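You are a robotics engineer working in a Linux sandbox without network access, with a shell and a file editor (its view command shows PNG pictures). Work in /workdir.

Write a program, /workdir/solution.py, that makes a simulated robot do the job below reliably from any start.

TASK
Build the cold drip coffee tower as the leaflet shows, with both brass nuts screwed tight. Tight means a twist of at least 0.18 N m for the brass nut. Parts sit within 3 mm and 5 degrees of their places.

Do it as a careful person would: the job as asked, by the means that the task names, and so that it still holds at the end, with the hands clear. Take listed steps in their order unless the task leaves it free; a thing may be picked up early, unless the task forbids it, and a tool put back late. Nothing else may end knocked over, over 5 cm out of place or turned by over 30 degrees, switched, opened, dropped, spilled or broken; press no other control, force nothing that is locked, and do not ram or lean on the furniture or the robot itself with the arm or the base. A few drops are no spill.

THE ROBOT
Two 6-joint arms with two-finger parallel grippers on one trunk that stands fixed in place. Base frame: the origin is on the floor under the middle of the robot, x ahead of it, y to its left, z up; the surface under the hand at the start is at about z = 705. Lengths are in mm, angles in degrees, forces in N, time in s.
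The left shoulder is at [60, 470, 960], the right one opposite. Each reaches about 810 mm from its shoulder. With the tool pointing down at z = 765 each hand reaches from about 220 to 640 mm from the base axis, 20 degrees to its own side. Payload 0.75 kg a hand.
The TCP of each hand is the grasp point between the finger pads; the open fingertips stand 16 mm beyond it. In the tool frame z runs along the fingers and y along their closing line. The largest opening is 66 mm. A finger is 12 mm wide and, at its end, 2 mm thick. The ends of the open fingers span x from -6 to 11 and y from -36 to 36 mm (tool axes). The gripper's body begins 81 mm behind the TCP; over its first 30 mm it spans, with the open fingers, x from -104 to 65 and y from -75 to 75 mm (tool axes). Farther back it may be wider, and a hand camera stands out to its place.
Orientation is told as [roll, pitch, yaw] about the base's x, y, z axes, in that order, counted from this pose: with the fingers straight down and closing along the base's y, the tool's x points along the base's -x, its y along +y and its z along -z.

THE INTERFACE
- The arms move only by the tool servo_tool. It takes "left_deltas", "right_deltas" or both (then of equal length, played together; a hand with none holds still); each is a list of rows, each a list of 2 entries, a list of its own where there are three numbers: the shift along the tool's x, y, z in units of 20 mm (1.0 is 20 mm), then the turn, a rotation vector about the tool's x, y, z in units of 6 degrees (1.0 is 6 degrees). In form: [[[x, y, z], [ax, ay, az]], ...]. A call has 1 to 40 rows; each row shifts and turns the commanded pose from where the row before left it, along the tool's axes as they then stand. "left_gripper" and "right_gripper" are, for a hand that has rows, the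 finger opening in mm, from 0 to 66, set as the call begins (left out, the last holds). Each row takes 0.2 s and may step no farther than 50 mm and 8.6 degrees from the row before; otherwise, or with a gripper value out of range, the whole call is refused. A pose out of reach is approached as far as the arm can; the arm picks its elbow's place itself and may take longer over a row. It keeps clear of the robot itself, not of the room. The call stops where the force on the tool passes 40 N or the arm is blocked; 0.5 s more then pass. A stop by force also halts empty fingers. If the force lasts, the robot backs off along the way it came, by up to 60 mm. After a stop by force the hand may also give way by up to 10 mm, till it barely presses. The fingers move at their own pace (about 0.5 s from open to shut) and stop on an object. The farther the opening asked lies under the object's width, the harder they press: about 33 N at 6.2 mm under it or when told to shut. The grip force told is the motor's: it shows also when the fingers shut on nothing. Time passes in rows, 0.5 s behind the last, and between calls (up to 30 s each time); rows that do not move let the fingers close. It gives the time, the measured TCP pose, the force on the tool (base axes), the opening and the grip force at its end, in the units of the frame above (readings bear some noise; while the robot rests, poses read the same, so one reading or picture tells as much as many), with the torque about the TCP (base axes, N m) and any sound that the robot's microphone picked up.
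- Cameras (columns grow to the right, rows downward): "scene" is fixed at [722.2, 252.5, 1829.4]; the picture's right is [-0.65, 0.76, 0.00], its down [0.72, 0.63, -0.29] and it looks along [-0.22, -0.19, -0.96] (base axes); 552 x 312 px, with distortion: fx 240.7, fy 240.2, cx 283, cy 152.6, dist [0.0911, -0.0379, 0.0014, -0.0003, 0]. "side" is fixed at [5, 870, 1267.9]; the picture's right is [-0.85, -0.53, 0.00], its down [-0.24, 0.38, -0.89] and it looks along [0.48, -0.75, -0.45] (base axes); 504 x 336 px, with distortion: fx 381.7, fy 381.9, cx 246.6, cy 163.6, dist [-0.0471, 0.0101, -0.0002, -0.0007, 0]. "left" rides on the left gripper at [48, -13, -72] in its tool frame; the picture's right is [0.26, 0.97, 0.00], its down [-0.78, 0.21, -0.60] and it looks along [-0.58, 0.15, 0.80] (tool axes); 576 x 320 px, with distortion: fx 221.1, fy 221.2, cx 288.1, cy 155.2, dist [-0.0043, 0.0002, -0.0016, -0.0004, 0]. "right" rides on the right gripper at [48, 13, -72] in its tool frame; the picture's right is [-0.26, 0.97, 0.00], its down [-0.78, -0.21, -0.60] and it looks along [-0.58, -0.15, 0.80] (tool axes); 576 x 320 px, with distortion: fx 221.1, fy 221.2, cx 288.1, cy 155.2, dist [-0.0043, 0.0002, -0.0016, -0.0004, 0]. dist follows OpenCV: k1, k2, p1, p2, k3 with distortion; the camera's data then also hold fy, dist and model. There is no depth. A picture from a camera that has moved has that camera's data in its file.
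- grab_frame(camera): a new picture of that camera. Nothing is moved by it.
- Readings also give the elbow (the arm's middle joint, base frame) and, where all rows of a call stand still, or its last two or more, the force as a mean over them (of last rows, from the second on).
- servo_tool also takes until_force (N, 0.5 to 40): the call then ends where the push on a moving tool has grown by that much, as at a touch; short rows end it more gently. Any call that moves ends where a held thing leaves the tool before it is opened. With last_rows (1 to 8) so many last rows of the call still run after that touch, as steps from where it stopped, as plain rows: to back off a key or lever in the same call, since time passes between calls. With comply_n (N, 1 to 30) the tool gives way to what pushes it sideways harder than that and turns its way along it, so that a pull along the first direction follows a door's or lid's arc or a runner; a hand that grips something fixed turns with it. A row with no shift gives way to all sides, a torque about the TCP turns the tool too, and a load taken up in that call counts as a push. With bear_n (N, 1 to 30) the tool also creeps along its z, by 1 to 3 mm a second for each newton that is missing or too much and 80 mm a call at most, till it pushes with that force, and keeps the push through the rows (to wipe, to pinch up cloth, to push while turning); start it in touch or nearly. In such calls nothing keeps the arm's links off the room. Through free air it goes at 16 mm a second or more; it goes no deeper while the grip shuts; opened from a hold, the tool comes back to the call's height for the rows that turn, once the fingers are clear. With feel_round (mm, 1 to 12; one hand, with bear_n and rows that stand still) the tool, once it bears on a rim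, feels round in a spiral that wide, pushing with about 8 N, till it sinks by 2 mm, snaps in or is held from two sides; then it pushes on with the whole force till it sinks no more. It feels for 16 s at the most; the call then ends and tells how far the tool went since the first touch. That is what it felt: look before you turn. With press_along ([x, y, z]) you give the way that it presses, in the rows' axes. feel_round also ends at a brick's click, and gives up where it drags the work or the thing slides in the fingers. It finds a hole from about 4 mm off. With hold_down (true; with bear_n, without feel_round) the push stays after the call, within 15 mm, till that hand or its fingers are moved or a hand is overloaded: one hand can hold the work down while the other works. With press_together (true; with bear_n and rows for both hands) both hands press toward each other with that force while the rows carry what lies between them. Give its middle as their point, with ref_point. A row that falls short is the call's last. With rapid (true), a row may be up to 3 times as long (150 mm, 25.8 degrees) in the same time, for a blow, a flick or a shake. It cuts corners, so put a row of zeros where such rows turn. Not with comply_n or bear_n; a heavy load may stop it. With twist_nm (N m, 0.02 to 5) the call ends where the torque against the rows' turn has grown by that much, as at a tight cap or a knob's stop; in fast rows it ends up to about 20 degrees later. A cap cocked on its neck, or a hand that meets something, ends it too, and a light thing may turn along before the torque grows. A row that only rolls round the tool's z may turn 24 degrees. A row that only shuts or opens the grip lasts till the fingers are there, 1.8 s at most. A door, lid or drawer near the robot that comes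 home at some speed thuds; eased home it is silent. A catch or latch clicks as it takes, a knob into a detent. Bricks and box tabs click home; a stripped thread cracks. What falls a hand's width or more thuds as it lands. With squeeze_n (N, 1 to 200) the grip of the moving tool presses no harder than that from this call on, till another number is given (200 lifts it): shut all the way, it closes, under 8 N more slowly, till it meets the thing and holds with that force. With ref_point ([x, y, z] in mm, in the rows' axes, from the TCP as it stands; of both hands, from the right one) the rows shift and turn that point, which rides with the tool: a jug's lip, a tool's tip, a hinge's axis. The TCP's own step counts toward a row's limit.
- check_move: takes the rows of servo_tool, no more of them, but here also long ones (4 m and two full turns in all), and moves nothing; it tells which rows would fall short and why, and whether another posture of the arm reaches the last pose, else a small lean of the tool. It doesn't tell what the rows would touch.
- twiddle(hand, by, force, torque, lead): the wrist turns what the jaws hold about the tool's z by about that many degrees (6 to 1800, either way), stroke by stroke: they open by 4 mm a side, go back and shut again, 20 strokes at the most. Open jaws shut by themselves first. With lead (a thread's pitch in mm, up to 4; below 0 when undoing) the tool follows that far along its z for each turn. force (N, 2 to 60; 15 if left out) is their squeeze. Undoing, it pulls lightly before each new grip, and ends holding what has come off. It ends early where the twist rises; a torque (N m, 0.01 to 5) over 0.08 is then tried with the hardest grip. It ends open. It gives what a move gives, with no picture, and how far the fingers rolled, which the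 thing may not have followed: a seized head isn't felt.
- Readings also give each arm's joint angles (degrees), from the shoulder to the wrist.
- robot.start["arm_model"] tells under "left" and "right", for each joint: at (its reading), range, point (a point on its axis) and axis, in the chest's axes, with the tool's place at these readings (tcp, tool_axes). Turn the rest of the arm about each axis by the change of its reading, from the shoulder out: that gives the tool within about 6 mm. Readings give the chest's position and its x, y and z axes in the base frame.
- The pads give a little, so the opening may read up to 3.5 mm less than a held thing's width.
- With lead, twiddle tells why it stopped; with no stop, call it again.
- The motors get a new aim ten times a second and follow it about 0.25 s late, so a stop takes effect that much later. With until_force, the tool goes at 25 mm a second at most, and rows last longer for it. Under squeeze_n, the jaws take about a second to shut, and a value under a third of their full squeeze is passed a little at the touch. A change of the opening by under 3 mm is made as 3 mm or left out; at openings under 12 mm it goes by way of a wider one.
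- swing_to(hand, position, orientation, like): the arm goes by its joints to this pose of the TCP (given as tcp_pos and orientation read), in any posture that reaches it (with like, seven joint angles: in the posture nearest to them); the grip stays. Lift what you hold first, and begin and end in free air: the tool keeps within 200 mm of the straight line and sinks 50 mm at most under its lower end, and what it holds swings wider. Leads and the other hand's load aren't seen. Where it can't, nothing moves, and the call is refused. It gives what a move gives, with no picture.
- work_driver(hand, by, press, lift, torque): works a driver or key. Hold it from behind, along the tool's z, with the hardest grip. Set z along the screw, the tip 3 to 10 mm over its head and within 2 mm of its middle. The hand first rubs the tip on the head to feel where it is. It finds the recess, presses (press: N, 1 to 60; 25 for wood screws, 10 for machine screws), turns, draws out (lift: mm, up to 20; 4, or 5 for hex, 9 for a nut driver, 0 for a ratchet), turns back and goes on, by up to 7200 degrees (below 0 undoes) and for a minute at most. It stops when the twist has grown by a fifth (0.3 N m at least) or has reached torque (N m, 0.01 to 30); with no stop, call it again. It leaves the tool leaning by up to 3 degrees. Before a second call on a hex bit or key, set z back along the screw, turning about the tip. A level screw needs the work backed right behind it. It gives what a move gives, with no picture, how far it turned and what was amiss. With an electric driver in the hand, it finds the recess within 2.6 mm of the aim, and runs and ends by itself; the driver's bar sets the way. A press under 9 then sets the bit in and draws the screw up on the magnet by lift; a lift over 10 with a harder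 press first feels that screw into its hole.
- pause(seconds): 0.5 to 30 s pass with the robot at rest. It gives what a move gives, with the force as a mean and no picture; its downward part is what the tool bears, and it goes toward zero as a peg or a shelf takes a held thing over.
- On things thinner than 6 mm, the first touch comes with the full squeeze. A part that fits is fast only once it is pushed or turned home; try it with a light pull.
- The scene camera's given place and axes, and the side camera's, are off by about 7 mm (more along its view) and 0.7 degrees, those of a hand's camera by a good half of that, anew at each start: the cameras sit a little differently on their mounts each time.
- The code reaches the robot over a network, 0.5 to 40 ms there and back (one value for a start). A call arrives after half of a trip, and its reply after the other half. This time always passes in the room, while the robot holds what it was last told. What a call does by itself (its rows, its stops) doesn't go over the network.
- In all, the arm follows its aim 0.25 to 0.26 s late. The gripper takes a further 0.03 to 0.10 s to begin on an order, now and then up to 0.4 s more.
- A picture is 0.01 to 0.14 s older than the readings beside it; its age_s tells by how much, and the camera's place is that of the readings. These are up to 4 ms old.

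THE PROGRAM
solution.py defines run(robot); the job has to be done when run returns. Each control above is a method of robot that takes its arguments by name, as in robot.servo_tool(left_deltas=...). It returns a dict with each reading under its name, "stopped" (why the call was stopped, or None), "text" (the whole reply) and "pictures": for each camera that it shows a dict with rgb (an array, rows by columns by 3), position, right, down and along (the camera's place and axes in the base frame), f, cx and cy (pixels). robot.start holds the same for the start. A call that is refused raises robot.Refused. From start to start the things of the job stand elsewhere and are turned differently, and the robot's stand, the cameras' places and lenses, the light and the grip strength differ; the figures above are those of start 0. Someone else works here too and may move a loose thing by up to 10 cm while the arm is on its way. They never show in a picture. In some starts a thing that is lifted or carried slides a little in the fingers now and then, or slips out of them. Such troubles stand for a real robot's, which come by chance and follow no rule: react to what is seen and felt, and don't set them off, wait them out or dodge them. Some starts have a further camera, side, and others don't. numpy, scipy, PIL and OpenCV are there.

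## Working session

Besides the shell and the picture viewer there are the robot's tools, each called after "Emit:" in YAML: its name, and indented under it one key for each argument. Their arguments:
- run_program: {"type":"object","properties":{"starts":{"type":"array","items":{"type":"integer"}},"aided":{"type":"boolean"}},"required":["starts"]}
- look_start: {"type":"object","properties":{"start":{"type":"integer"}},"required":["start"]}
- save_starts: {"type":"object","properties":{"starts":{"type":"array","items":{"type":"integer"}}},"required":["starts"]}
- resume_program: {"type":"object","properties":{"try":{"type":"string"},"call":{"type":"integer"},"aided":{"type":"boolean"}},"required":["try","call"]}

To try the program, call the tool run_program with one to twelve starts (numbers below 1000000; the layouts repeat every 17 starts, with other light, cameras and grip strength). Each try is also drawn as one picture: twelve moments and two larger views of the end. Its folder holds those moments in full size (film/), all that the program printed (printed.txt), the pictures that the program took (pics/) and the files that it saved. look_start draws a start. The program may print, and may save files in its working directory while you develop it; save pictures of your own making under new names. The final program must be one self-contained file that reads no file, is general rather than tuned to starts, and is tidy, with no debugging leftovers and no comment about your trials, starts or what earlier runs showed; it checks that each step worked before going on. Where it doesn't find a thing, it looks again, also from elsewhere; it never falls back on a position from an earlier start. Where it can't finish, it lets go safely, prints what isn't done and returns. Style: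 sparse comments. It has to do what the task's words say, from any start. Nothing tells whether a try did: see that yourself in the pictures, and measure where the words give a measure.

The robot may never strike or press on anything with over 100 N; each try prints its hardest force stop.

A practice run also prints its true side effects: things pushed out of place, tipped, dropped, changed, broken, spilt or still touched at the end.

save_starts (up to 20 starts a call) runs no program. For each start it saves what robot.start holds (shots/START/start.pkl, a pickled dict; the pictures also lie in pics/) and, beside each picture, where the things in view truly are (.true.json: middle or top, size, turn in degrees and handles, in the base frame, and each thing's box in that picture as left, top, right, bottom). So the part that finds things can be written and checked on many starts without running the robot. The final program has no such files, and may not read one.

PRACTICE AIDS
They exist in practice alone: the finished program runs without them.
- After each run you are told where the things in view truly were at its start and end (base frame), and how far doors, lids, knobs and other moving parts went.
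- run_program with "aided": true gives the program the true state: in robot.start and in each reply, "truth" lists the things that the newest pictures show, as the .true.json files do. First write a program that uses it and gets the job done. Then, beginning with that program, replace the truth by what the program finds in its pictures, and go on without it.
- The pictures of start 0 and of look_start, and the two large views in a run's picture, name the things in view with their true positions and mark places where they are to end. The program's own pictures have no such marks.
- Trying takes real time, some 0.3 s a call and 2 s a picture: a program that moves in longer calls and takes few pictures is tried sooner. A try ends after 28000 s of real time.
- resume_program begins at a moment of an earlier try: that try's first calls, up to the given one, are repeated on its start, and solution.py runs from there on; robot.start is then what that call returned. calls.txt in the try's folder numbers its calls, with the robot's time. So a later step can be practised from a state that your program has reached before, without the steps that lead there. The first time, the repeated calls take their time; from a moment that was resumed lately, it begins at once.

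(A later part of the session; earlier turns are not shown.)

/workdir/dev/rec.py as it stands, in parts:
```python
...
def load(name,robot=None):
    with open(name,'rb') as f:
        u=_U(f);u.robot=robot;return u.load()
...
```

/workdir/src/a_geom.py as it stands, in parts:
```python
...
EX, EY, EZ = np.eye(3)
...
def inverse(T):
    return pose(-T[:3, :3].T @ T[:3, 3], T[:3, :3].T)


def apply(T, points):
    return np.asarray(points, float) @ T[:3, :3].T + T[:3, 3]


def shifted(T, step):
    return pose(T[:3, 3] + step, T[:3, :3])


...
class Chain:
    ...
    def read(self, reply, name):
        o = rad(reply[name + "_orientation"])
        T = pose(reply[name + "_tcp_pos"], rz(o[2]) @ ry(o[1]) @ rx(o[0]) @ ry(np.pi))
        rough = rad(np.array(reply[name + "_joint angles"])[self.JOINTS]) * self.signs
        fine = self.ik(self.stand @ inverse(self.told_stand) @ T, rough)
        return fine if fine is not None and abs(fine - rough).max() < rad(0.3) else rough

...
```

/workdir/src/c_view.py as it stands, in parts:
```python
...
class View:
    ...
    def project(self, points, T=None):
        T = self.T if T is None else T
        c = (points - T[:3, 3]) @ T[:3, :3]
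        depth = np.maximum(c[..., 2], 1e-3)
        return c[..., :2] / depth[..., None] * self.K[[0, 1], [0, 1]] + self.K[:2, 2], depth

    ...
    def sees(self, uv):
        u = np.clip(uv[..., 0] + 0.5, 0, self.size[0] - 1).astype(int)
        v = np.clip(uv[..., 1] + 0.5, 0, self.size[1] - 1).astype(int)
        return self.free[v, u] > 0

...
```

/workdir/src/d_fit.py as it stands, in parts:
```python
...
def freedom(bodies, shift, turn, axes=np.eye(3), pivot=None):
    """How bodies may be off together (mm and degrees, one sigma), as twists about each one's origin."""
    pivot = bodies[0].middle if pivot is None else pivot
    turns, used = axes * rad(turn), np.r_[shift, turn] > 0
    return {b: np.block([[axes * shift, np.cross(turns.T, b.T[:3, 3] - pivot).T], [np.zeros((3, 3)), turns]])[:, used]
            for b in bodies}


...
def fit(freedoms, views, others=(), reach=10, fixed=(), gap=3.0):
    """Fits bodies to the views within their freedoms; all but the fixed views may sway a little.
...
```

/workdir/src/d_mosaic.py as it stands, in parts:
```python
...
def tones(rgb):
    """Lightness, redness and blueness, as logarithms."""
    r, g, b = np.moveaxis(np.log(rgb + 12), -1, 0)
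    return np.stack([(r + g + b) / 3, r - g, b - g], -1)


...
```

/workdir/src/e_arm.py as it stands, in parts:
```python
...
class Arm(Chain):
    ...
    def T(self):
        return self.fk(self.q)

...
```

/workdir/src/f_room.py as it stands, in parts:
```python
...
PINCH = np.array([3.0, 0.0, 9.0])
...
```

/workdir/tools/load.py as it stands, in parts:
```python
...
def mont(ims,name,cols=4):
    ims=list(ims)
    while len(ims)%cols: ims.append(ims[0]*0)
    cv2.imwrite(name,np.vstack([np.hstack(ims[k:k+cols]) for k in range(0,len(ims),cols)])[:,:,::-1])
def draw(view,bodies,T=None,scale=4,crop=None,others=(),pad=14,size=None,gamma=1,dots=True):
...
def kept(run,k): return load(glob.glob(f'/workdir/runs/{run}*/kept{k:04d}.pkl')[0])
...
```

View /workdir/v/a.png

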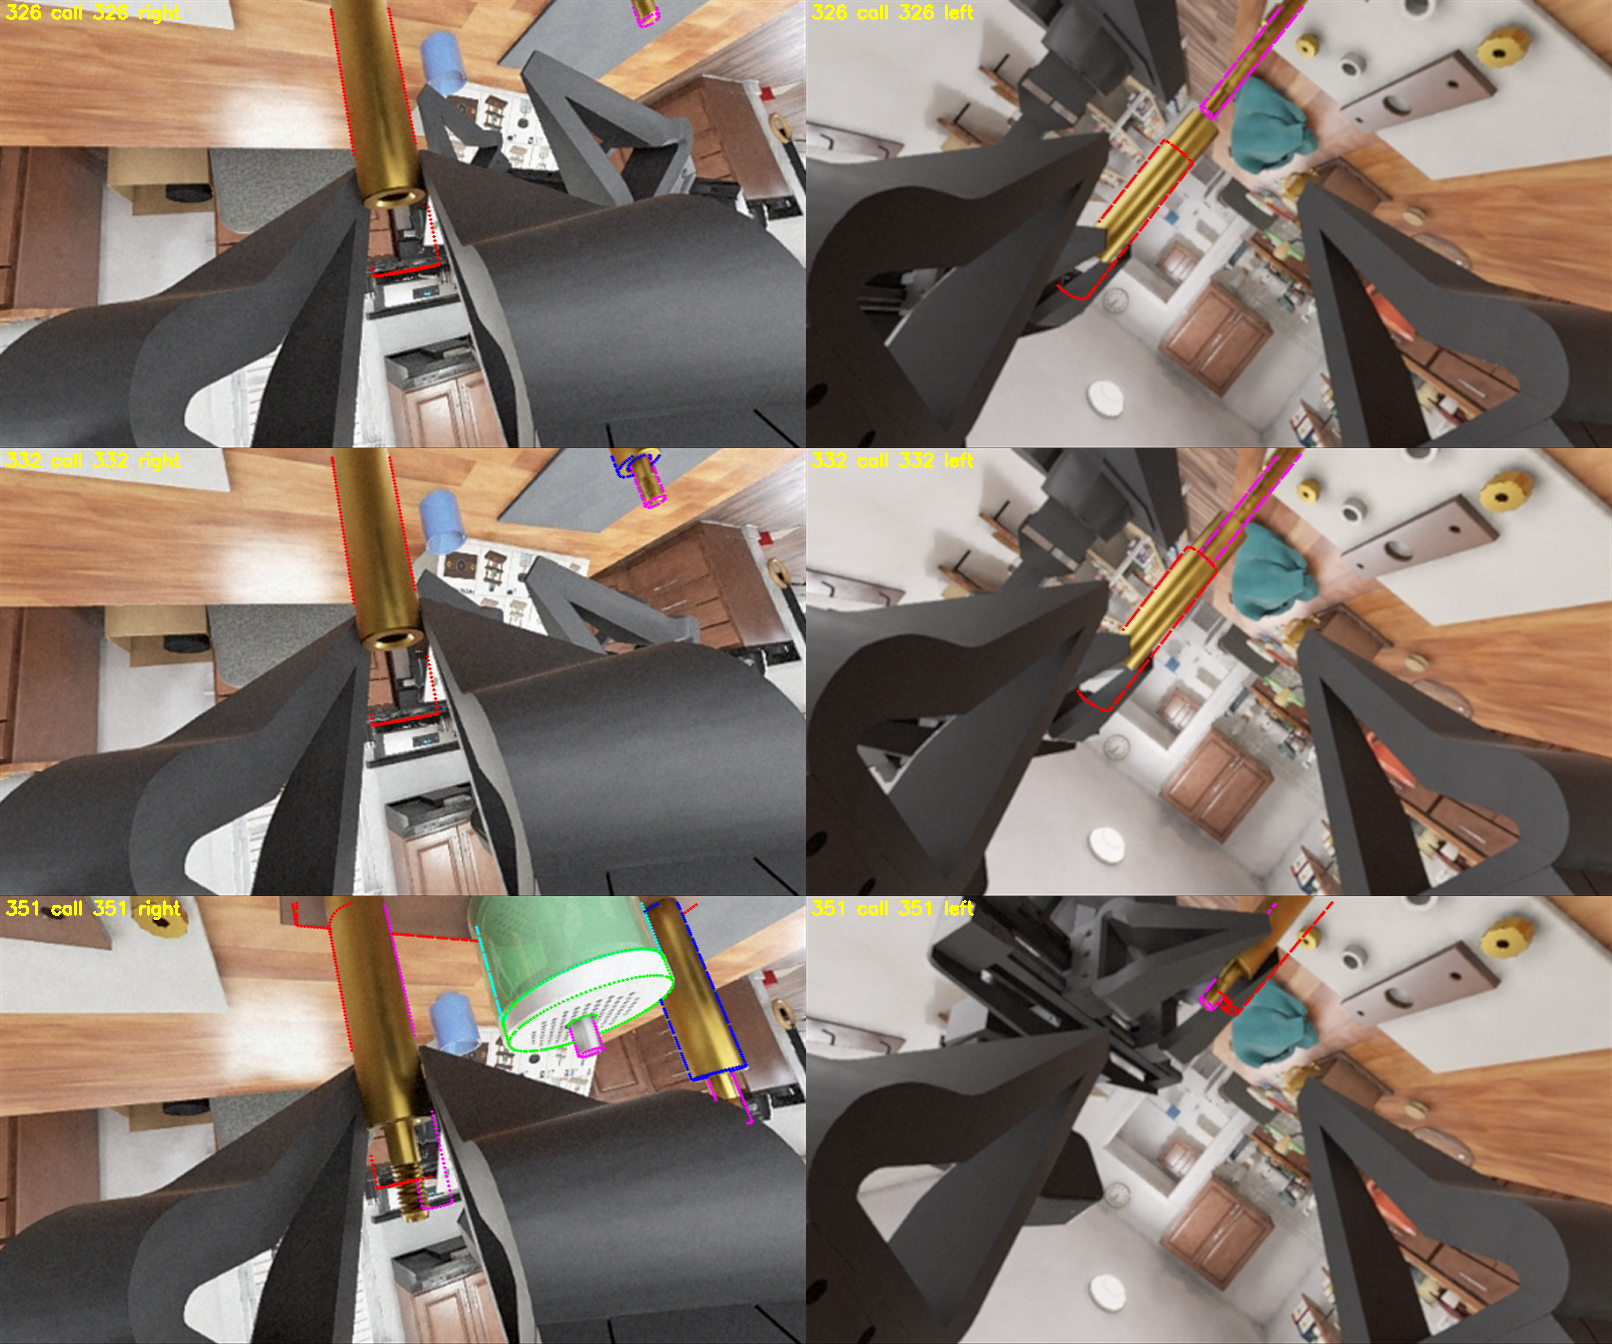

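```bash
cd /workdir && sed -n '/^class Chain/,/^def /p' src/a_geom.py | head -90; sed -n '/^class View/,/^def /p' src/c_view.py | head -70
```

```text
class Chain:
    """One arm's kinematics. Angles are radians, signed alike for both arms."""

    JOINTS = [0, 1, 3, 4, 5, 6]

    def __init__(self, start, name):
        model = start["arm_model"][name]
        chest = np.round(start["chest position"])
        points = np.array(model["point"])[self.JOINTS] + chest
        flip = np.sign(model["axis"][0][2])
        self.signs = np.array([flip, 1, 1, flip, 1, flip])
        self.limits = rad(np.array(model["range"])[self.JOINTS])
        at = rad(np.array(model["at"])[self.JOINTS]) * self.signs
        tool = pose(model["tcp"] + chest, squared_up(np.array(model["tool_axes"]).T))
        self.told_stand = self.stand = pose(points[1])
        upper = (rz(at[0]) @ ry(at[1])).T @ (points[2] - points[1])
        self.upper, self.bend = norm(upper), np.arctan2(upper[0], upper[2])
        self.fore = norm(points[4] - points[2])
        self.hand = norm(tool[:3, 3] - points[4])
        self.told_mount = inverse(tool) @ camera_pose(start["pictures"][name])
        self.mount = self.told_mount.copy()
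        self.offsets = np.zeros(6)

    @property
    def shoulder(self):
        return self.stand[:3, 3]

    def links(self, q):
        """Tool pose, joint axes and a point on each axis."""
        waist = self.stand[:3, :3] @ rz(q[0])
        elbow = self.shoulder + self.upper * waist @ ry(q[1] + self.bend)[:, 2]
        fore = waist @ ry(q[1] + q[2])
        wrist = elbow + self.fore * fore[:, 2]
        rolled = fore @ rz(q[3])
        R = rolled @ ry(q[4]) @ rz(q[5])
        axes = np.array([waist[:, 2], waist[:, 1], waist[:, 1], fore[:, 2], rolled[:, 1], R[:, 2]])
        points = np.array([self.shoulder, self.shoulder, elbow, wrist, wrist, wrist])
        return pose(wrist + self.hand * R[:, 2], R), axes, points

    def fk(self, q):
        return self.links(q)[0]

    def jacobian(self, q, point=None):
        T, axes, points = self.links(q)
        return np.r_[np.cross(axes, (T[:3, 3] if point is None else point) - points).T, axes.T]

    def ik(self, T, near=None):
        """The elbow-up posture for a tool pose, or None out of reach."""
        w = (T[:3, 3] - self.hand * T[:3, 2] - self.shoulder) @ self.stand[:3, :3]
        d = norm(w)
        if not abs(self.upper - self.fore) + 1 < d < self.upper + self.fore - 0.01:
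            return None
        q0, slope = np.arctan2(w[1], w[0]), np.arctan2(np.hypot(w[0], w[1]), w[2])
        upper = slope - np.arccos((self.upper ** 2 + d * d - self.fore ** 2) / (2 * self.upper * d))
        fore = slope + np.arccos((self.fore ** 2 + d * d - self.upper ** 2) / (2 * self.fore * d))
        M = (self.stand[:3, :3] @ rz(q0) @ ry(fore)).T @ T[:3, :3]
        q = np.array([q0, upper - self.bend, fore - upper + self.bend, np.arctan2(M[1, 2], M[0, 2]),
                      np.arccos(np.clip(M[2, 2], -1, 1)), np.arctan2(M[2, 1], -M[2, 0])])
        if near is not None and abs(wrap(q[3] - near[3])) > np.pi / 2:
            q[3:] = wrap(q[3] + np.pi), -q[4], wrap(q[5] + np.pi)
        return q

    def slack(self, q):
        """How far the posture stays from the joint limits, the stretched elbow and the straight wrist."""
        told = q - self.offsets
        return min((told - self.limits[:, 0]).min(), (self.limits[:, 1] - told).min(),
                   q[2] - self.bend - rad(14), q[4] - rad(14), rad(115) - abs(q[3]))

    def read(self, reply, name):
        o = rad(reply[name + "_orientation"])
        T = pose(reply[name + "_tcp_pos"], rz(o[2]) @ ry(o[1]) @ rx(o[0]) @ ry(np.pi))
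        rough = rad(np.array(reply[name + "_joint angles"])[self.JOINTS]) * self.signs
        fine = self.ik(self.stand @ inverse(self.told_stand) @ T, rough)
        return fine if fine is not None and abs(fine - rough).max() < rad(0.3) else rough

    def camera(self, told):
        return self.fk(told + self.offsets) @ self.mount
class View:
    """An undistorted picture of a hand camera, with the fingers masked out."""

    def __init__(self, picture, chain, told, opening):
        self.K = np.array([[picture["f"], 0, picture["cx"]], [0, picture.get("fy", picture["f"]), picture["cy"]],
                           [0, 0, 1]])
        rgb = np.ascontiguousarray(picture["rgb"], np.uint8)
        self.size = rgb.shape[1::-1]
        maps = cv2.initUndistortRectifyMap(self.K, np.array(picture.get("dist", np.zeros(5))), None, self.K,
                                           self.size, cv2.CV_32FC1)
        self.rgb = cv2.remap(rgb, *maps, cv2.INTER_CUBIC, borderMode=cv2.BORDER_REPLICATE)
        self.smooth = cv2.GaussianBlur(self.rgb.astype(np.float32), (0, 0), 0.5)
        self.grain = 3 + 1.2 * np.median(norm(self.smooth[::4, 2:] - self.smooth[::4, :-2], axis=2)) / 2
        self.chain, self.told, self.opening = chain, told, opening
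        self.play, self.hidden, self.ridges = np.zeros(6), [], None
        self.locate()

    def locate(self):
        self.T = self.fitted = self.chain.camera(self.told + self.play)
        self.tool = self.T @ inverse(self.chain.mount)
        self.free = np.zeros(self.size[::-1], np.uint8)
        self.free[2:-2, 2:-2] = 1
        for corners in finger_pieces(self.opening):
            self.paint(self.free, apply(self.tool, corners), 0)
        self.free = cv2.erode(self.free, np.ones((7, 7), np.uint8))

    def paint(self, mask, corners, value):
        """Fills the outline of a convex body."""
        c = apply(inverse(self.T), corners)
        front, back = c[c[:, 2] > 5], c[c[:, 2] <= 5]
        if len(front):
            cuts = [a + (b - a) * (a[2] - 5) / (a[2] - b[2]) for a in front for b in back]
            uv = np.vstack([front] + cuts) @ self.K.T
            hull = cv2.convexHull(np.clip(uv[:, :2] / uv[:, 2:], -2e4, 2e4).round().astype(np.int32))
            cv2.fillConvexPoly(mask, hull, value)

    def project(self, points, T=None):
        T = self.T if T is None else T
        c = (points - T[:3, 3]) @ T[:3, :3]
        depth = np.maximum(c[..., 2], 1e-3)
        return c[..., :2] / depth[..., None] * self.K[[0, 1], [0, 1]] + self.K[:2, 2], depth

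    def rays(self, uv):
        return np.c_[uv, np.ones(len(uv))] @ np.linalg.inv(self.K).T @ self.T[:3, :3].T

    def sees(self, uv):
        u = np.clip(uv[..., 0] + 0.5, 0, self.size[0] - 1).astype(int)
        v = np.clip(uv[..., 1] + 0.5, 0, self.size[1] - 1).astype(int)
        return self.free[v, u] > 0

    def joint_map(self):
        return self.chain.jacobian(self.told + self.play + self.chain.offsets, self.T[:3, 3])


def table_features(view, step=1.3, half=420):
```

```bash
cd /workdir && cat > tools/tslide.py <<'EOF'
exec(open('/workdir/tools/load.py').read())
import re
def gauges(pat):
    for d in sorted(glob.glob(f'/workdir/runs/{pat}*')):
        ns=[]
        for l in open(d+'/printed.txt'):
            m=re.match(r'\s*(\d+)\s+off (gate|seat)',l)
            if m and int(m[1]) not in ns: ns.append(int(m[1]))
        for n in ns: yield d,n
if __name__=='__main__':
  t0=time.time();cnt=0
  for d,n in gauges(sys.argv[1]):
    _,V,B,O=load(f'{d}/kept{n:04d}.pkl');v=V[0];tool=v.T@inverse(v.chain.mount);part=B[-1];start=part.T;out=[]
    for slide in (0,-7,7,14,21):
        part.T=shifted(start,-slide*EZ)
        fit([freedom([part],(2.5,1.2,2.5),(1.5,4,1.2),tool[:3,:3],apply(tool,PINCH))],V,B[:-1]+O,14,V)
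        out.append((part.seen*(part.score-.4),part.score,part.seen,(part.T-start)[2,3]))
    cnt+=1;alt=[o for o in out[1:] if abs(o[3]-out[0][3])>3]
    b=max(alt) if alt else None
    if b and b[0]>out[0][0]-4: print(d[-11:],n,part.kind,'null %.0f %.2f %d dz %.1f'%out[0],'alt %.0f %.2f %d dz %.1f'%b,flush=True)
  print(cnt,(time.time()-t0)/cnt)
EOF
(python tools/tslide.py 032_start4 > /tmp/s1.txt &  python tools/tslide.py '03[12]_start[35]' > /tmp/s2.txt; wait); cat /tmp/s1.txt /tmp/s2.txt | cut -c5-
```

```text
start43 241 filter null 10 0.74 31 dz 0.1 alt 8 0.61 38 dz 7.2
start44 261 filter null 12 0.69 43 dz 0.1 alt 9 0.55 59 dz 5.9
start44 322 sleeve null 48 0.62 220 dz 0.1 alt 56 0.64 234 dz 8.2
start44 325 sleeve null 44 0.60 216 dz 0.1 alt 48 0.61 232 dz 8.3
start44 357 sleeve null 50 0.66 193 dz 0.1 alt 47 0.63 200 dz 3.9
start44 360 sleeve null 48 0.65 189 dz -0.3 alt 49 0.65 195 dz 3.8
start45 281 filter null 15 0.63 68 dz -0.0 alt 15 0.70 49 dz -4.1
start45 284 filter null 16 0.66 63 dz 0.1 alt 14 0.69 48 dz -4.2
start45 353 sleeve null 73 0.75 210 dz 0.0 alt 75 0.74 222 dz 5.4
start45 356 sleeve null 58 0.67 211 dz -0.0 alt 64 0.69 218 dz 6.0
start49 237 filter null 13 0.65 50 dz -0.6 alt 12 0.69 40 dz -4.6
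start49 240 filter null 13 0.66 51 dz 0.0 alt 11 0.70 37 dz -4.9
start49 332 sleeve null 50 0.62 226 dz 2.8 alt 56 0.68 198 dz -21.5
start49 336 sleeve null 46 0.60 229 dz 0.0 alt 50 0.65 199 dz -24.2
start49 340 sleeve null 47 0.60 236 dz 0.0 alt 45 0.62 200 dz -24.1
start49 345 sleeve null 44 0.58 242 dz 0.0 alt 41 0.61 200 dz -21.8
start49 348 sleeve null 42 0.57 247 dz 0.0 alt 50 0.65 204 dz -23.0
start49 351 sleeve null 11 0.48 139 dz -0.0 alt 16 0.52 131 dz -4.9
start49 354 sleeve null 9 0.47 133 dz -0.0 alt 13 0.52 111 dz -12.1
start49 357 sleeve null 11 0.48 136 dz 0.0 alt 12 0.50 115 dz -12.9
start49 360 sleeve null 11 0.48 135 dz 0.1 alt 13 0.52 111 dz -13.0
start49 363 sleeve null 10 0.47 133 dz -0.0 alt 14 0.52 118 dz -13.6
start49 366 sleeve null 8 0.47 114 dz -0.0 alt 18 0.55 115 dz -13.0
start49 393 sleeve null 10 0.45 199 dz 0.1 alt 27 0.51 234 dz -11.7
start49 399 sleeve null 10 0.46 180 dz -0.0 alt 26 0.52 218 dz -8.3
start49 402 sleeve null 26 0.53 206 dz -0.0 alt 34 0.55 235 dz -6.8
start49 407 sleeve null 9 0.44 202 dz -0.1 alt 29 0.53 225 dz -9.0
start49 410 sleeve null 11 0.45 203 dz 0.0 alt 15 0.47 208 dz -7.5
start49 436 sleeve null 11 0.46 190 dz -1.6 alt 12 0.47 183 dz 9.3
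0.14491865080846866
start31 282 filter null 13 0.69 43 dz 0.1 alt 9 0.71 30 dz -20.6
start31 340 sleeve null 58 0.67 213 dz -0.5 alt 58 0.67 219 dz 10.5
start32 301 filter null 13 0.80 32 dz -2.1 alt 10 0.73 32 dz -6.9
start33 242 filter null 15 0.63 64 dz 1.0 alt 12 0.69 43 dz -4.7
start39 276 filter null 10 0.73 30 dz -0.2 alt 11 0.65 44 dz 7.2
start57 268 filter null 17 0.67 63 dz -0.0 alt 14 0.74 40 dz -14.6
start57 330 sleeve null 54 0.69 183 dz -0.3 alt 51 0.69 172 dz 5.3
start57 339 sleeve null 63 0.74 186 dz -0.0 alt 60 0.72 188 dz 3.2
start57 345 sleeve null 49 0.66 187 dz 0.3 alt 48 0.67 174 dz 6.8
0.14692638404815794
```

```bash
cd /workdir && rm -f v/*.png && cat > /tmp/d.py <<'EOF'
exec(open('/workdir/tools/load.py').read())
ims=[]
for run,k in (('032_start44',322),('032_start45',356),('032_start57',330),('031_start31',340)):
    n,V,B,O=kept(run,k)
    for v in V:
        im=draw(v,B,v.fitted,1.25,None,O,gamma=.8);cv2.putText(im,f'{run} {k} {v.chain.name}',(5,18),0,.6,(255,255,0),2);ims.append(im)
mont(ims,'v/a.png',2)
EOF
python /tmp/d.py
```

```text
(no output)
```

View /workdir/v/a.png

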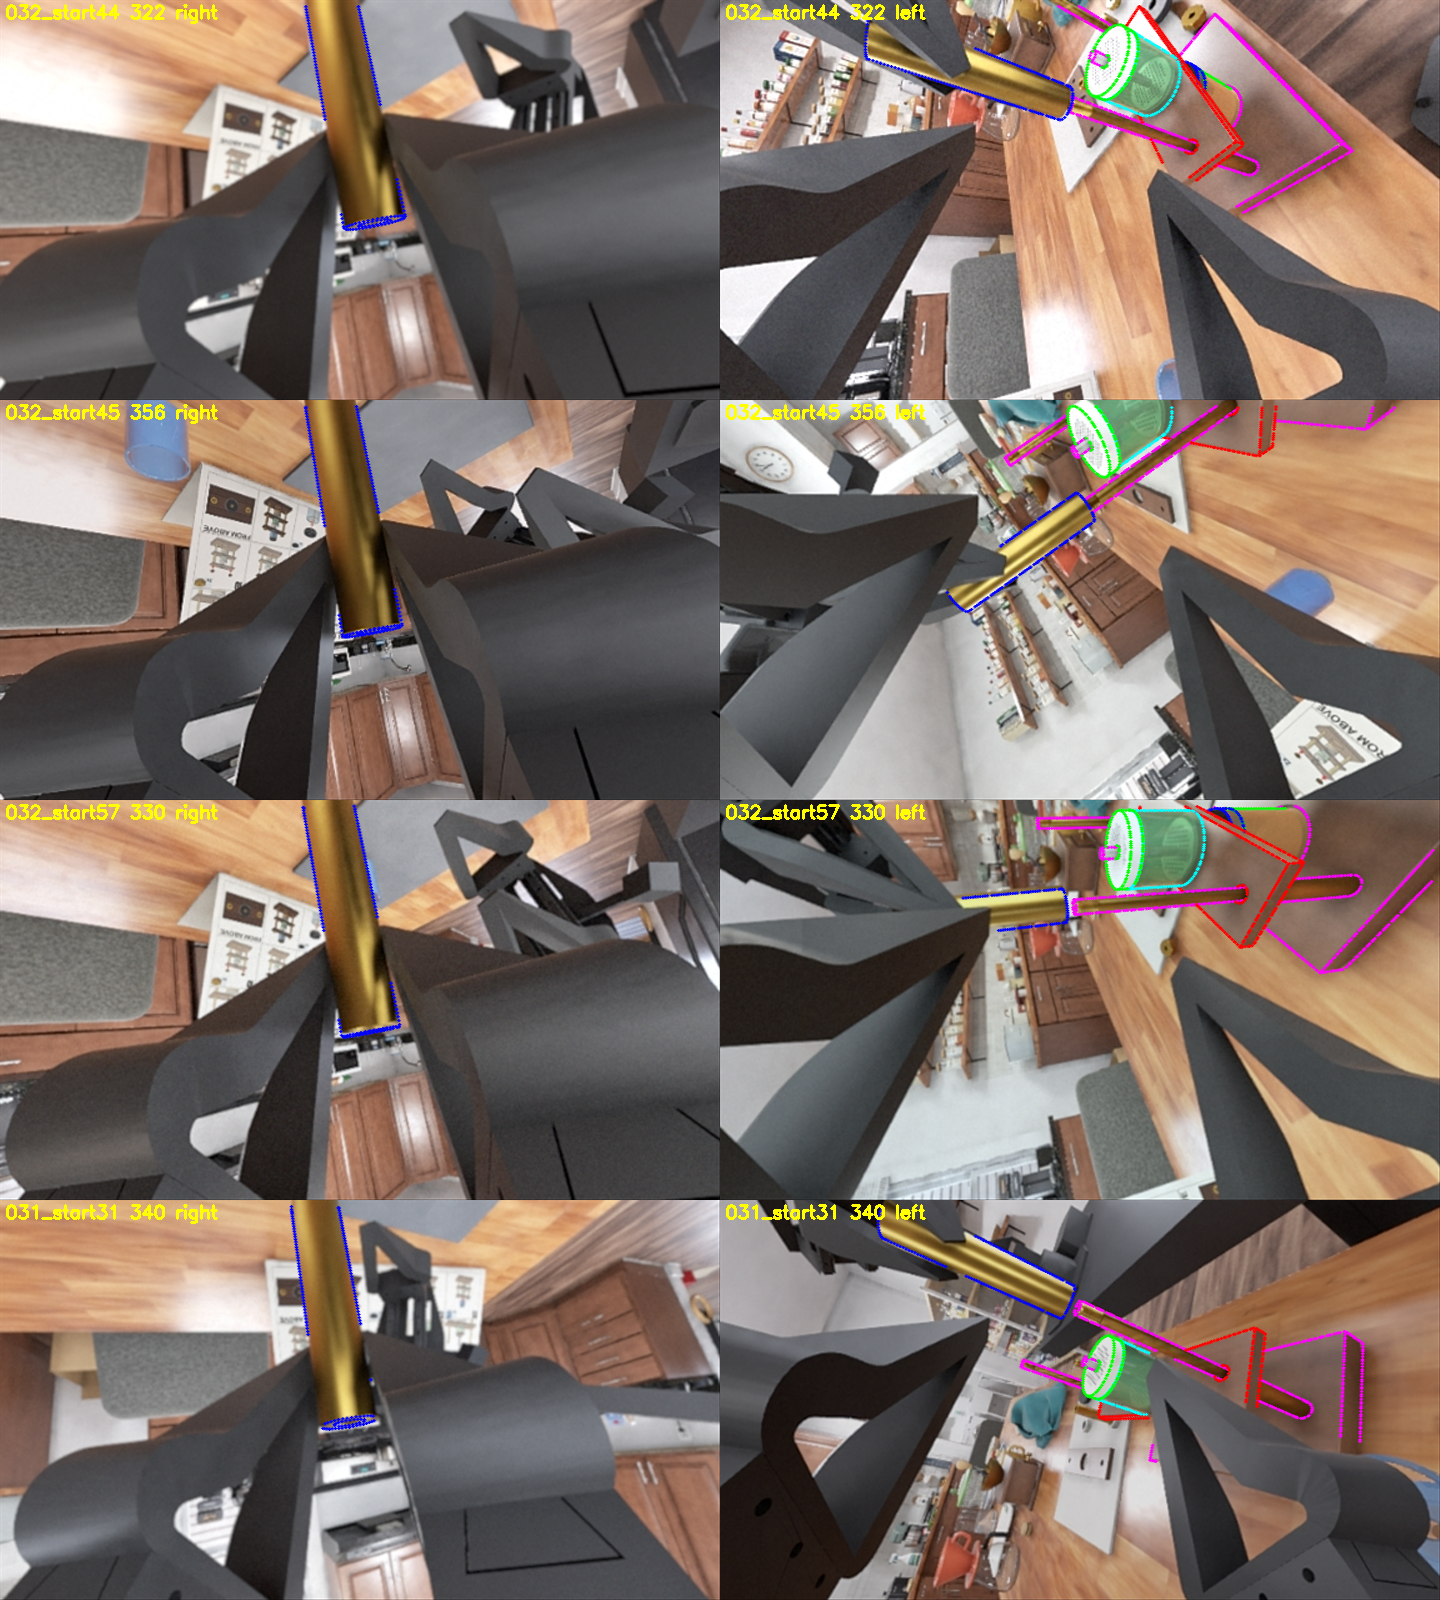

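```bash
cd /workdir && cat src/d_mosaic.py src/d_locate.py
```

```text
# ---------------------------------------------------------------- finding the things

PITCH = 2.5
PLAN = np.stack(np.meshgrid(np.arange(170, 860, PITCH), np.arange(-800, 800, PITCH), indexing="ij"), -1)


def tones(rgb):
    """Lightness, redness and blueness, as logarithms."""
    r, g, b = np.moveaxis(np.log(rgb + 12), -1, 0)
    return np.stack([(r + g + b) / 3, r - g, b - g], -1)


def laid_flat(view, plan, z):
    """The view's colours at the plan's points at a height, and the weight of each."""
    points = np.dstack([plan, np.full(plan.shape[:2], z)])
    uv, depth = view.project(points)
    weight = view.sees(uv) * (depth > 50) * np.clip((680 - norm(points - view.T[:3, 3], axis=2)) / 250, 0, 1)
    return cv2.remap(view.smooth, uv.astype(np.float32), None, cv2.INTER_LINEAR), weight.astype(np.float32)


def wood_tone(views):
    flats = [laid_flat(view, PLAN[76:200:3, 90:530:3], TABLE) for view in views]
    seen = tones(np.vstack([rgb[weight > 0] for rgb, weight in flats]))
    return np.median(seen[seen[:, 1] - seen[:, 2] > 0.3], axis=0)


def mosaic(views, plan, z):
    """The views laid over each other at a height: tones, counted from the wood's, and edge directions."""
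    total, weights = np.zeros((*plan.shape[:2], 5), np.float32), np.zeros(plan.shape[:2], np.float32)
    for view in views:
        rgb, weight = laid_flat(view, plan, z)
        image = tones(rgb) - view.chain.wood
        dx, dy = (cv2.Sobel(image, -1, k, 1 - k, scale=1 / 8) / TONE_SPREAD for k in (0, 1))
        xx, xy, yy = (dx * dx).sum(2), (dx * dy).sum(2), (dy * dy).sum(2)
        total += np.dstack([image, np.dstack([xx - yy, 2 * xy]) / (xx + yy + 0.15)[..., None]]) * weight[..., None]
        weights += weight
    return np.where(weights[..., None] > 0.2, total / (weights[..., None] + 1e-6), np.nan)


DARK_BRASS = (-0.65, -0.03, -0.39)
# kind: its tones in the mosaic, the radius of its spot, the heights of that spot, the heights of its rim
LOOKS = {"board": ([(-0.06, -0.31, 0.37), (0.3, -0.25, 0.25)], 0, [9], []),
         "base": ([(-0.09, -0.06, 0.17)], 0, [25], []),
         "tank": ([(0.04, -0.48, 0.59)], 27.5, [33], [71, 80]),
         "cup": ([(0, -0.59, 0.07)], 26, [33], [62, 71]),
         "jar": ([(-0.11, 0.05, -0.09)], 27.5, [33], [62, 71]),
         "lid": ([(-0.75, -0.28, 0.3)], 28, [17], [12, 17, 25]),
         "spreader": ([(0.46, -0.29, 0.33)], 27, [17], [17, 25]),
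         "strainer": ([(0.05, -0.28, 0.31)], 27, [17], [17, 25]),
         "filter": ([(0.1, -0.26, 0.31)], 23, [9], [4, 12]),
         "shelf": ([(-0.06, -0.07, 0.17)], 0, [17], []),
         "sleeve": ([(-0.27, -0.02, -0.36), DARK_BRASS], 9, [60, 12], []),
         "valve": ([(-0.2, -0.02, -0.3), DARK_BRASS], 6, [95, 12], []),
         "nut": ([(-0.25, -0.06, -0.41), DARK_BRASS], 13.5, [17], [17, 25])}
TONE_SPREAD = np.float32([0.16, 0.06, 0.055])


def likeness(image, kind):
    return np.nan_to_num(np.max([1 / (1 + (((image[..., :3] - np.float32(tone)) / TONE_SPREAD) ** 2).sum(-1) / 6) ** 2
                                 for tone in LOOKS[kind][0]], axis=0)).astype(np.float32)


def spot_map(image, kind):
    """How much each place looks like a round spot of the kind's tones, and how much like its tones alone."""
    r = LOOKS[kind][1] / PITCH
    image = np.nan_to_num(image[..., :3])
    inner, outer = cv2.GaussianBlur(image, (0, 0), 0.35 * r), cv2.GaussianBlur(image, (0, 0), 0.15 * r)
    steps = [np.round((1.3 * r + 1) * rz(a)[:2, 0]).astype(int) for a in np.arange(16) * np.pi / 8]
    contrast = np.sort([(((np.roll(outer, step, (0, 1)) - inner) / TONE_SPREAD) ** 2).sum(2) for step in steps], axis=0)
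    like = likeness(inner, kind)
    return like * (contrast / (contrast + 1.5))[2:7].mean(0), like


def ring_map(image, radius):
    """How well edges run round each place at this radius."""
    x, y = np.mgrid[-15:16, -15:16] * PITCH
    band, twice = np.exp(-0.5 * ((np.hypot(x, y) - radius) / 1.5) ** 2), 2 * np.arctan2(y, x)
    return sum(cv2.filter2D(np.nan_to_num(image[..., k]), -1, np.float32(band * wave / band.sum()))
               for k, wave in ((3, np.cos(twice)), (4, np.sin(twice))))


def plate_map(image, kind):
    """How well the kind's rectangle covers its tones at each place, and at which turn."""
    dx, dy = SHAPES[kind].plates[0][:2]
    half = int(np.hypot(dx, dy) / PITCH) + 8
    grid = np.dstack(np.mgrid[-half:half + 1, -half:half + 1]) * PITCH
    like, turns, maps = likeness(image, kind), rad(np.arange(0, 180, 4)), []
    for turn in turns:
        beyond = (abs(grid @ rz(turn)[:2, :2]) - [dx, dy]).max(2)
        inside, rim = beyond < 0, abs(beyond - 8) < 6
        maps.append(cv2.filter2D(like, -1, np.float32(inside / inside.sum() - 0.8 * rim / rim.sum()),
                                 borderType=cv2.BORDER_CONSTANT))
    return np.max(maps, axis=0), turns[np.argmax(maps, axis=0)]


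def proposals(kind, plan, image_at, taken):
    """The likeliest places for a kind, each with its turn and likeness, away from the bodies that have taken theirs."""
    _, radius, heights, rims = LOOKS[kind]
    if radius:
        strength, like = np.max([spot_map(image_at(z), kind) for z in heights], axis=0)
        turn = 0 * like
        if rims:
            strength = 0.25 * strength + np.max([ring_map(image_at(z), radius) for z in rims], axis=0).clip(0) * like ** 0.5
    else:
        strength, turn = plate_map(image_at(heights[0]), kind)
        like = strength.copy()
    while True:
        k = np.unravel_index(strength.argmax(), strength.shape)
        if strength[k] <= 0.01:
            return
        strength[norm(plan - plan[k], axis=2) < (18 if radius else SHAPES[kind].plates[0][1] * 1.2)] = 0
        if not any(covers(b, plan[k]) for b in taken if b.kind != "board" or kind == "board"):
            yield plan[k], turn[k], like[k]


def covers(body, place):
    """Whether a place lies within the body's outline, seen from above."""
    corners = apply(body.T, body.shape.corners)[:, :2]
    return cv2.pointPolygonTest(cv2.convexHull(np.float32(corners)), tuple(map(float, place[:2])), False) > 0


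def clashes(a, b):
    return a.shape.distance(apply(inverse(a.T) @ b.T, b.shape.fixed[::3, :3])).min() < -5 or \
        norm(a.middle - b.middle) < 12


def stood_up(body, views, others):
    """The body standing level on the table or a board, if that fits the pictures as well."""
    if body.tilt > rad(16):
        return body
    raised = body.kind not in ("base", "board") and any(covers(b, body.middle) for b in others if b.kind == "board")
    level = Body(body.kind, pose([*body.middle[:2], TABLE + 9 * raised], levelled(body.T)[:3, :3]))
    views = best_views(views, body.middle, 9)
    fit([freedom([level], (1.5, 1.5, 1.2), (0, 0, 1.0 * bool(body.shape.plates)))], views, near(body, others), 6, views)
    return level if level.score > body.score - 0.025 else body


def search(kind, plan, floor, image_at, views, others, count, sure):
    """The bodies of a kind that fit the pictures best, as many as wanted and found."""
    places = list(itertools.islice(proposals(kind, plan, image_at, others if floor == TABLE else []), 2 * count + 3))
    found = []
    for turns in (leanings(0, 12, 24), leanings(38, 52, 66, 80, 94, 108, 180)):
        for place, turn, like in places:
            if not any(b.merit > sure and covers(b, place) for b in found):
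                found.append(locate(kind, np.r_[place, floor], [rz(turn)] if SHAPES[kind].plates else turns, views, others))
                found[-1].merit += 0.6 * like
        best = []
        for body in sorted(found, key=lambda b: -b.merit):
            if not any(clashes(b, body) for b in best + others if (b.kind == "board") == (kind == "board")):
                best.append(body)
        best = best[:count]
        if SHAPES[kind].plates or len(best) == count and best[-1].merit > sure:
            break
    search.log.append((kind, [round(b.merit, 2) for b in best], sorted([round(b.merit, 2) for b in found if b not in best and not any(norm(b.middle - c.middle) < 30 for c in best)])[-1:]))  # DEV
    return [b for b in best if b.merit > UNSURE]


search.log = []  # DEV
SURE, LIKELY, UNSURE = 1.4, 1.2, 0.9


def find(kinds, views, known, plan=PLAN, floor=TABLE, sure=SURE):
    """Finds things of these kinds that rest at about one height among the known ones."""
    image_at = functools.cache(lambda z: mosaic(views, plan, floor + z))
    found = []
    for kind in LOOKS:
        if kind in kinds:
            found += search(kind, plan, floor, image_at, views, known + found, kinds.count(kind), sure)
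    for k, body in enumerate(found):
        others = known + found[:k] + found[k + 1:]
        finer = locate(body.kind, np.r_[body.middle[:2], floor], [body.T[:3, :3]], views, others, 4)
        found[k] = stood_up(finer, views, others) if floor == TABLE else finer
        found[k].merit, found[k].floor = body.merit, floor
    return found


def patch(place, half):
    """The part of the plan round a place."""
    i, j = np.unravel_index(norm(PLAN - place[:2], axis=2).argmin(), PLAN.shape[:2])
    n = int(half / PITCH)
    return PLAN[max(i - n, 0):i + n, max(j - n, 0):j + n]


# ---------------------------------------------------------------- searching for a pose

def ridges(view):
    """How much each pixel stands out as an edge, for eight directions of its normal."""
    if view.ridges is None:
        dx, dy = (cv2.Sobel(view.smooth, -1, 1 - k, k, ksize=1, scale=0.5) for k in (0, 1))
        xx, xy, yy = (dx * dx).sum(2), (dx * dy).sum(2), (dy * dy).sum(2)
        maps = []
        for a in np.arange(8) * np.pi / 8:
            across = np.float32(xx * np.cos(a) ** 2 + xy * np.sin(2 * a) + yy * np.sin(a) ** 2)
            edge = np.float32(across / (across + view.grain ** 2 + 3 * (xx + yy - across)))
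            maps.append(cv2.GaussianBlur(edge, (0, 0), 0.6) - cv2.GaussianBlur(edge, (0, 0), 4))
        view.ridges = np.int8(np.clip(maps, -1, 1) * 120) * np.int8(view.free)
    return view.ridges


def sweep(bodies, views, others, offsets):
    """The offset at which the bodies' outlines lie best on edges, with its merit."""
    total, count = np.zeros(len(offsets)), 20
    for view, body in itertools.product(views, bodies):
        _, uv, normal, _ = outline(body, view, view.T, bodies + others + view.hidden, 4.5)
        shifts = view.project(body.middle + offsets)[0] - view.project(body.middle)[0]
        u, v = (np.clip(np.float32(uv[:, k] + 0.5) + np.float32(shifts[:, k, None]), 0, view.size[k] - 1).astype(np.int32)
                for k in (0, 1))
        direction = np.round(np.arctan2(normal[:, 1], normal[:, 0]) * 8 / np.pi).astype(int) % 8
        total += ridges(view)[direction, v, u].sum(1) / 120
        count += len(uv)
    return total.max() / count ** 0.75, offsets[total.argmax()]


def lattice(half, step, heights=(0,)):
    axis = np.arange(-(half // step), half // step + 1) * step
    return np.array(list(itertools.product(axis, axis, heights)), float)


def best_views(views, point, count):
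    """The nearest views that show a point."""
    probes = point + lattice(20, 20)
    showing = [(norm(v.T[:3, 3] - point) / share, v) for v in views
               if (share := v.sees(v.project(probes)[0]).mean()) > 0.3]
    return [v for _, v in sorted(showing, key=lambda s: s[0])[:count]]


def leanings(*tilts):
    """Orientations tilted by these angles toward all sides."""
    return [rz(a) @ ry(rad(tilt)) for tilt in tilts
            for a in np.linspace(0, 2 * np.pi, max(1, round(26 * np.sin(rad(tilt)))), endpoint=False)]


def resting(kind, place, R):
    """The part with its middle over a place and its lowest point level with it."""
    shape = SHAPES[kind]
    return pose([*(place[:2] - R[:2] @ shape.middle), place[2] - (shape.corners @ R[2]).min()], R)


def lowest(body):
    return apply(body.T, body.shape.corners)[:, 2].min()


def near(body, others):
    return [b for b in others if b.kind != "board" and norm((b.middle - body.middle)[:2]) < 90 + b.shape.radius]


def locate(kind, place, turns, views, others, half=12):
    """The part that fits the views best near a place, in one of these orientations or close to it."""
    views = best_views(views, place + 25 * EZ, 9)
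    others = near(Body(kind, resting(kind, place, turns[0])), others)
    offsets, trials = lattice(half, 2, (0, 4.5, 9)), []
    for R in turns:
        body = Body(kind, resting(kind, place, R))
        merit, offset = sweep([body], views[:6], others, offsets)
        trials.append((merit, shifted(body.T, offset)))
    found = [Body(kind, T) for _, T in sorted(trials, key=lambda t: -t[0])[:3]]
    turn = {"shelf": (6, 1.5, 2), "base": (0.2, 0.2, 2), "board": (0.1, 0.1, 1.5)}.get(kind, (5, 5, 0))
    for body in found:
        fit([freedom([body], (2, 2, 2), turn, body.T[:3, :3])], views, others, 6, views)
        afloat = max(abs(lowest(body) - place[2] - 4.5) - 7, 0)
        evidence = body.seen ** 1.1 / (body.seen + min(1.8 * body.shape.radius, 90))
        body.merit = body.score * evidence - 0.02 * afloat - 0.05 * (body.tilt > 1)
    return max(found, key=lambda b: b.merit)
```

```bash
cd /workdir && rm -f v/*.png && cat > /tmp/d.py <<'EOF'
exec(open('/workdir/tools/tslide.py').read().split("if __name__")[0])
rows=[];seen=set()
for d,n in list(gauges('031'))+list(gauges('032')):
    if not 280<n<620: continue
    _,V,B,O=load(f'{d}/kept{n:04d}.pkl');part=B[-1]
    if part.kind!='sleeve' or (part.T-B[0].T)[2,3]<222: continue
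    key=(d,round(part.T[1,3]/60))
    if key in seen: continue
    seen.add(key);v=V[0]
    z=np.arange(40,112,4.);uv=v.project(apply(part.T,z[:,None]*EZ))[0]
    im=tones(cv2.GaussianBlur(v.smooth,(0,0),4))-v.chain.wood
    t=cv2.remap(np.float32(im),np.float32(uv[None]),None,cv2.INTER_LINEAR)[0]
    print(d[-7:],n,' '.join(f'{100*x:3.0f}' if s else '  .' for x,s in zip(t[:,2],v.sees(uv))))
print('           ',' '.join(f'{x:3.0f}' for x in z))
EOF
python /tmp/d.py
```

```text
start19 300 -54 -54 -54 -54 -54 -53 -54 -53 -52 -52 -52  -1  27  12   6   6   7   9
start19 350 -52 -52 -52 -53 -53 -53 -52 -52 -52 -52 -51   9  29  21  13   7   6   8
start24 434 -52 -52 -51 -52 -52 -51 -50 -51 -52 -51 -48  -9  26  28  29  18  10   5
start24 472 -50 -51 -52 -52 -51 -53 -52 -53 -53 -53 -48  -7  27  32  29  20  14   9
start25 300 -51 -51 -51 -51 -51 -50 -50 -50 -50 -51 -49 -16  25  33  31  28  22  23
start25 335 -51 -51 -51 -51 -52 -51 -51 -51 -51 -52 -46 -18   8  19  27  29  28  14
start26 299 -51 -51 -51 -50 -49 -48 -47 -47 -47 -48 -49   8  31  26  23  26  29  29
start26 330 -47 -47 -47 -46 -43 -40 -38 -36 -34 -36 -38   2  32  32  32  32  32  32
start31 340 -47 -48 -47 -47 -48 -48 -46 -43 -41 -38 -35  -7  30  31  31  32  32  32
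start31 374 -49 -50 -49 -49 -49 -49 -48 -48 -50 -49 -48 -15  19  36  34  29  11   9
start33 323 -52 -51 -52 -52 -52 -52 -50 -51 -50 -50 -50  -7  30  30  28  15  12  12
start33 362 -47 -47 -48 -49 -48 -46 -43 -41 -39 -38 -37 -19  27  30  31  31  29  28
start39 343 -52 -53 -52 -52 -53 -53 -53 -52 -52 -52 -51  -7  27  29  23   7   6   6
start39 380 -50 -51 -51 -51 -52 -52 -52 -52 -52 -52 -51  -8  28  28  13   8   6   6
start42 426 -51 -52 -52 -51 -50 -49 -50 -50 -50 -51 -49   7  29  29  17   5   3   3
start42 462 -52 -52 -52 -52 -52 -51 -51 -51 -50 -51 -49   7  34  28  16   8   6   5
start43 304 -54 -53 -53 -53 -52 -52 -51 -50 -50 -51 -49 -18  15  33  30  28  21  21
start43 335 -54 -54 -54 -54 -54 -54 -54 -54 -54 -54 -50 -20   7  21  27  28  19  10
start44 322 -52 -52 -51 -51 -51 -51 -51 -51 -51 -51 -50 -20  22  31  30  25  23  25
start44 354 -53 -53 -53 -53 -53 -53 -53 -52 -52 -53 -50 -18  26  29  27  14  10   7
start45 353 -51 -50 -50 -50 -50 -50 -50 -50 -50 -49 -49 -10  33  31  28  23  24  27
start45 388 -51 -51 -50 -50 -50 -51 -50 -50 -50 -51 -50 -20  27  30  28  11   8   7
start49 300 -52 -50 -51 -51 -49 -49 -49 -49 -49 -49 -49 -12  28  30  22   8   5   5
start49 332 -45 -45 -47 -47 -45 -24  -2  23  25  27  30  29  29  31  31  31  30  29
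start49 393   .   .   .   . -47 -48 -48 -47 -13  27  30  31  31  31  30  29  23   .
start57 330 -50 -49 -50 -51 -50 -49 -49 -49 -50 -51 -48  -5  31  30  28  12   6   6
start57 376 -49 -50 -51 -52 -51 -51 -50 -50 -50 -50 -48 -15  12  27  30  27  12  10
             40  44  48  52  56  60  64  68  72  76  80  84  88  92  96 100 104 108
```

```bash
cd /workdir && ls && wc -l src/*.py && cat mk.sh && cat tools/ed.py
```

```text
ck
dev
mk.sh
pics
runs
shots
solution.py
src
src_old4
src_old5
src_old6
src_old7
start0
tools
v
   206 src/a_geom.py
   176 src/b_shapes.py
   177 src/c_view.py
   129 src/d_fit.py
    82 src/d_locate.py
   183 src/d_mosaic.py
   197 src/e_arm.py
   101 src/f_room.py
   214 src/g_cell.py
    74 src/h_grasp.py
   198 src/k_hands.py
   514 src/m_tower.py
     9 src/y_run.py
  2260 total
#!/bin/sh
# usage: mk.sh [dev files...]  -> solution.py
cd /workdir && cat src/[a-y]_*.py "$@" > solution.py && python -c "compile(open('solution.py').read(),'s','exec')"
import re
def sub(f,*pairs):
    f='/workdir/'+f;s=open(f).read()
    for a,b in zip(pairs[::2],pairs[1::2]):
        assert s.count(a)==1,(f,s.count(a),a[:70]);s=s.replace(a,b)
    open(f,'w').write(s)
def put(f,name,new,indent=4):
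    "replace def/method by name"
    f='/workdir/'+f;s=open(f).read();p=' '*indent
    m=re.search(rf'^{p}def {name}\(.*?(?=^ {{0,{indent}}}\S|\Z)',s,re.S|re.M);assert m,name
    old=m.group(0);tail=old[len(old.rstrip('\n')):]
    s=s[:m.start()]+(new.strip('\n')+tail if new.strip() else '')+s[m.end():]
    open(f,'w').write(s)
```

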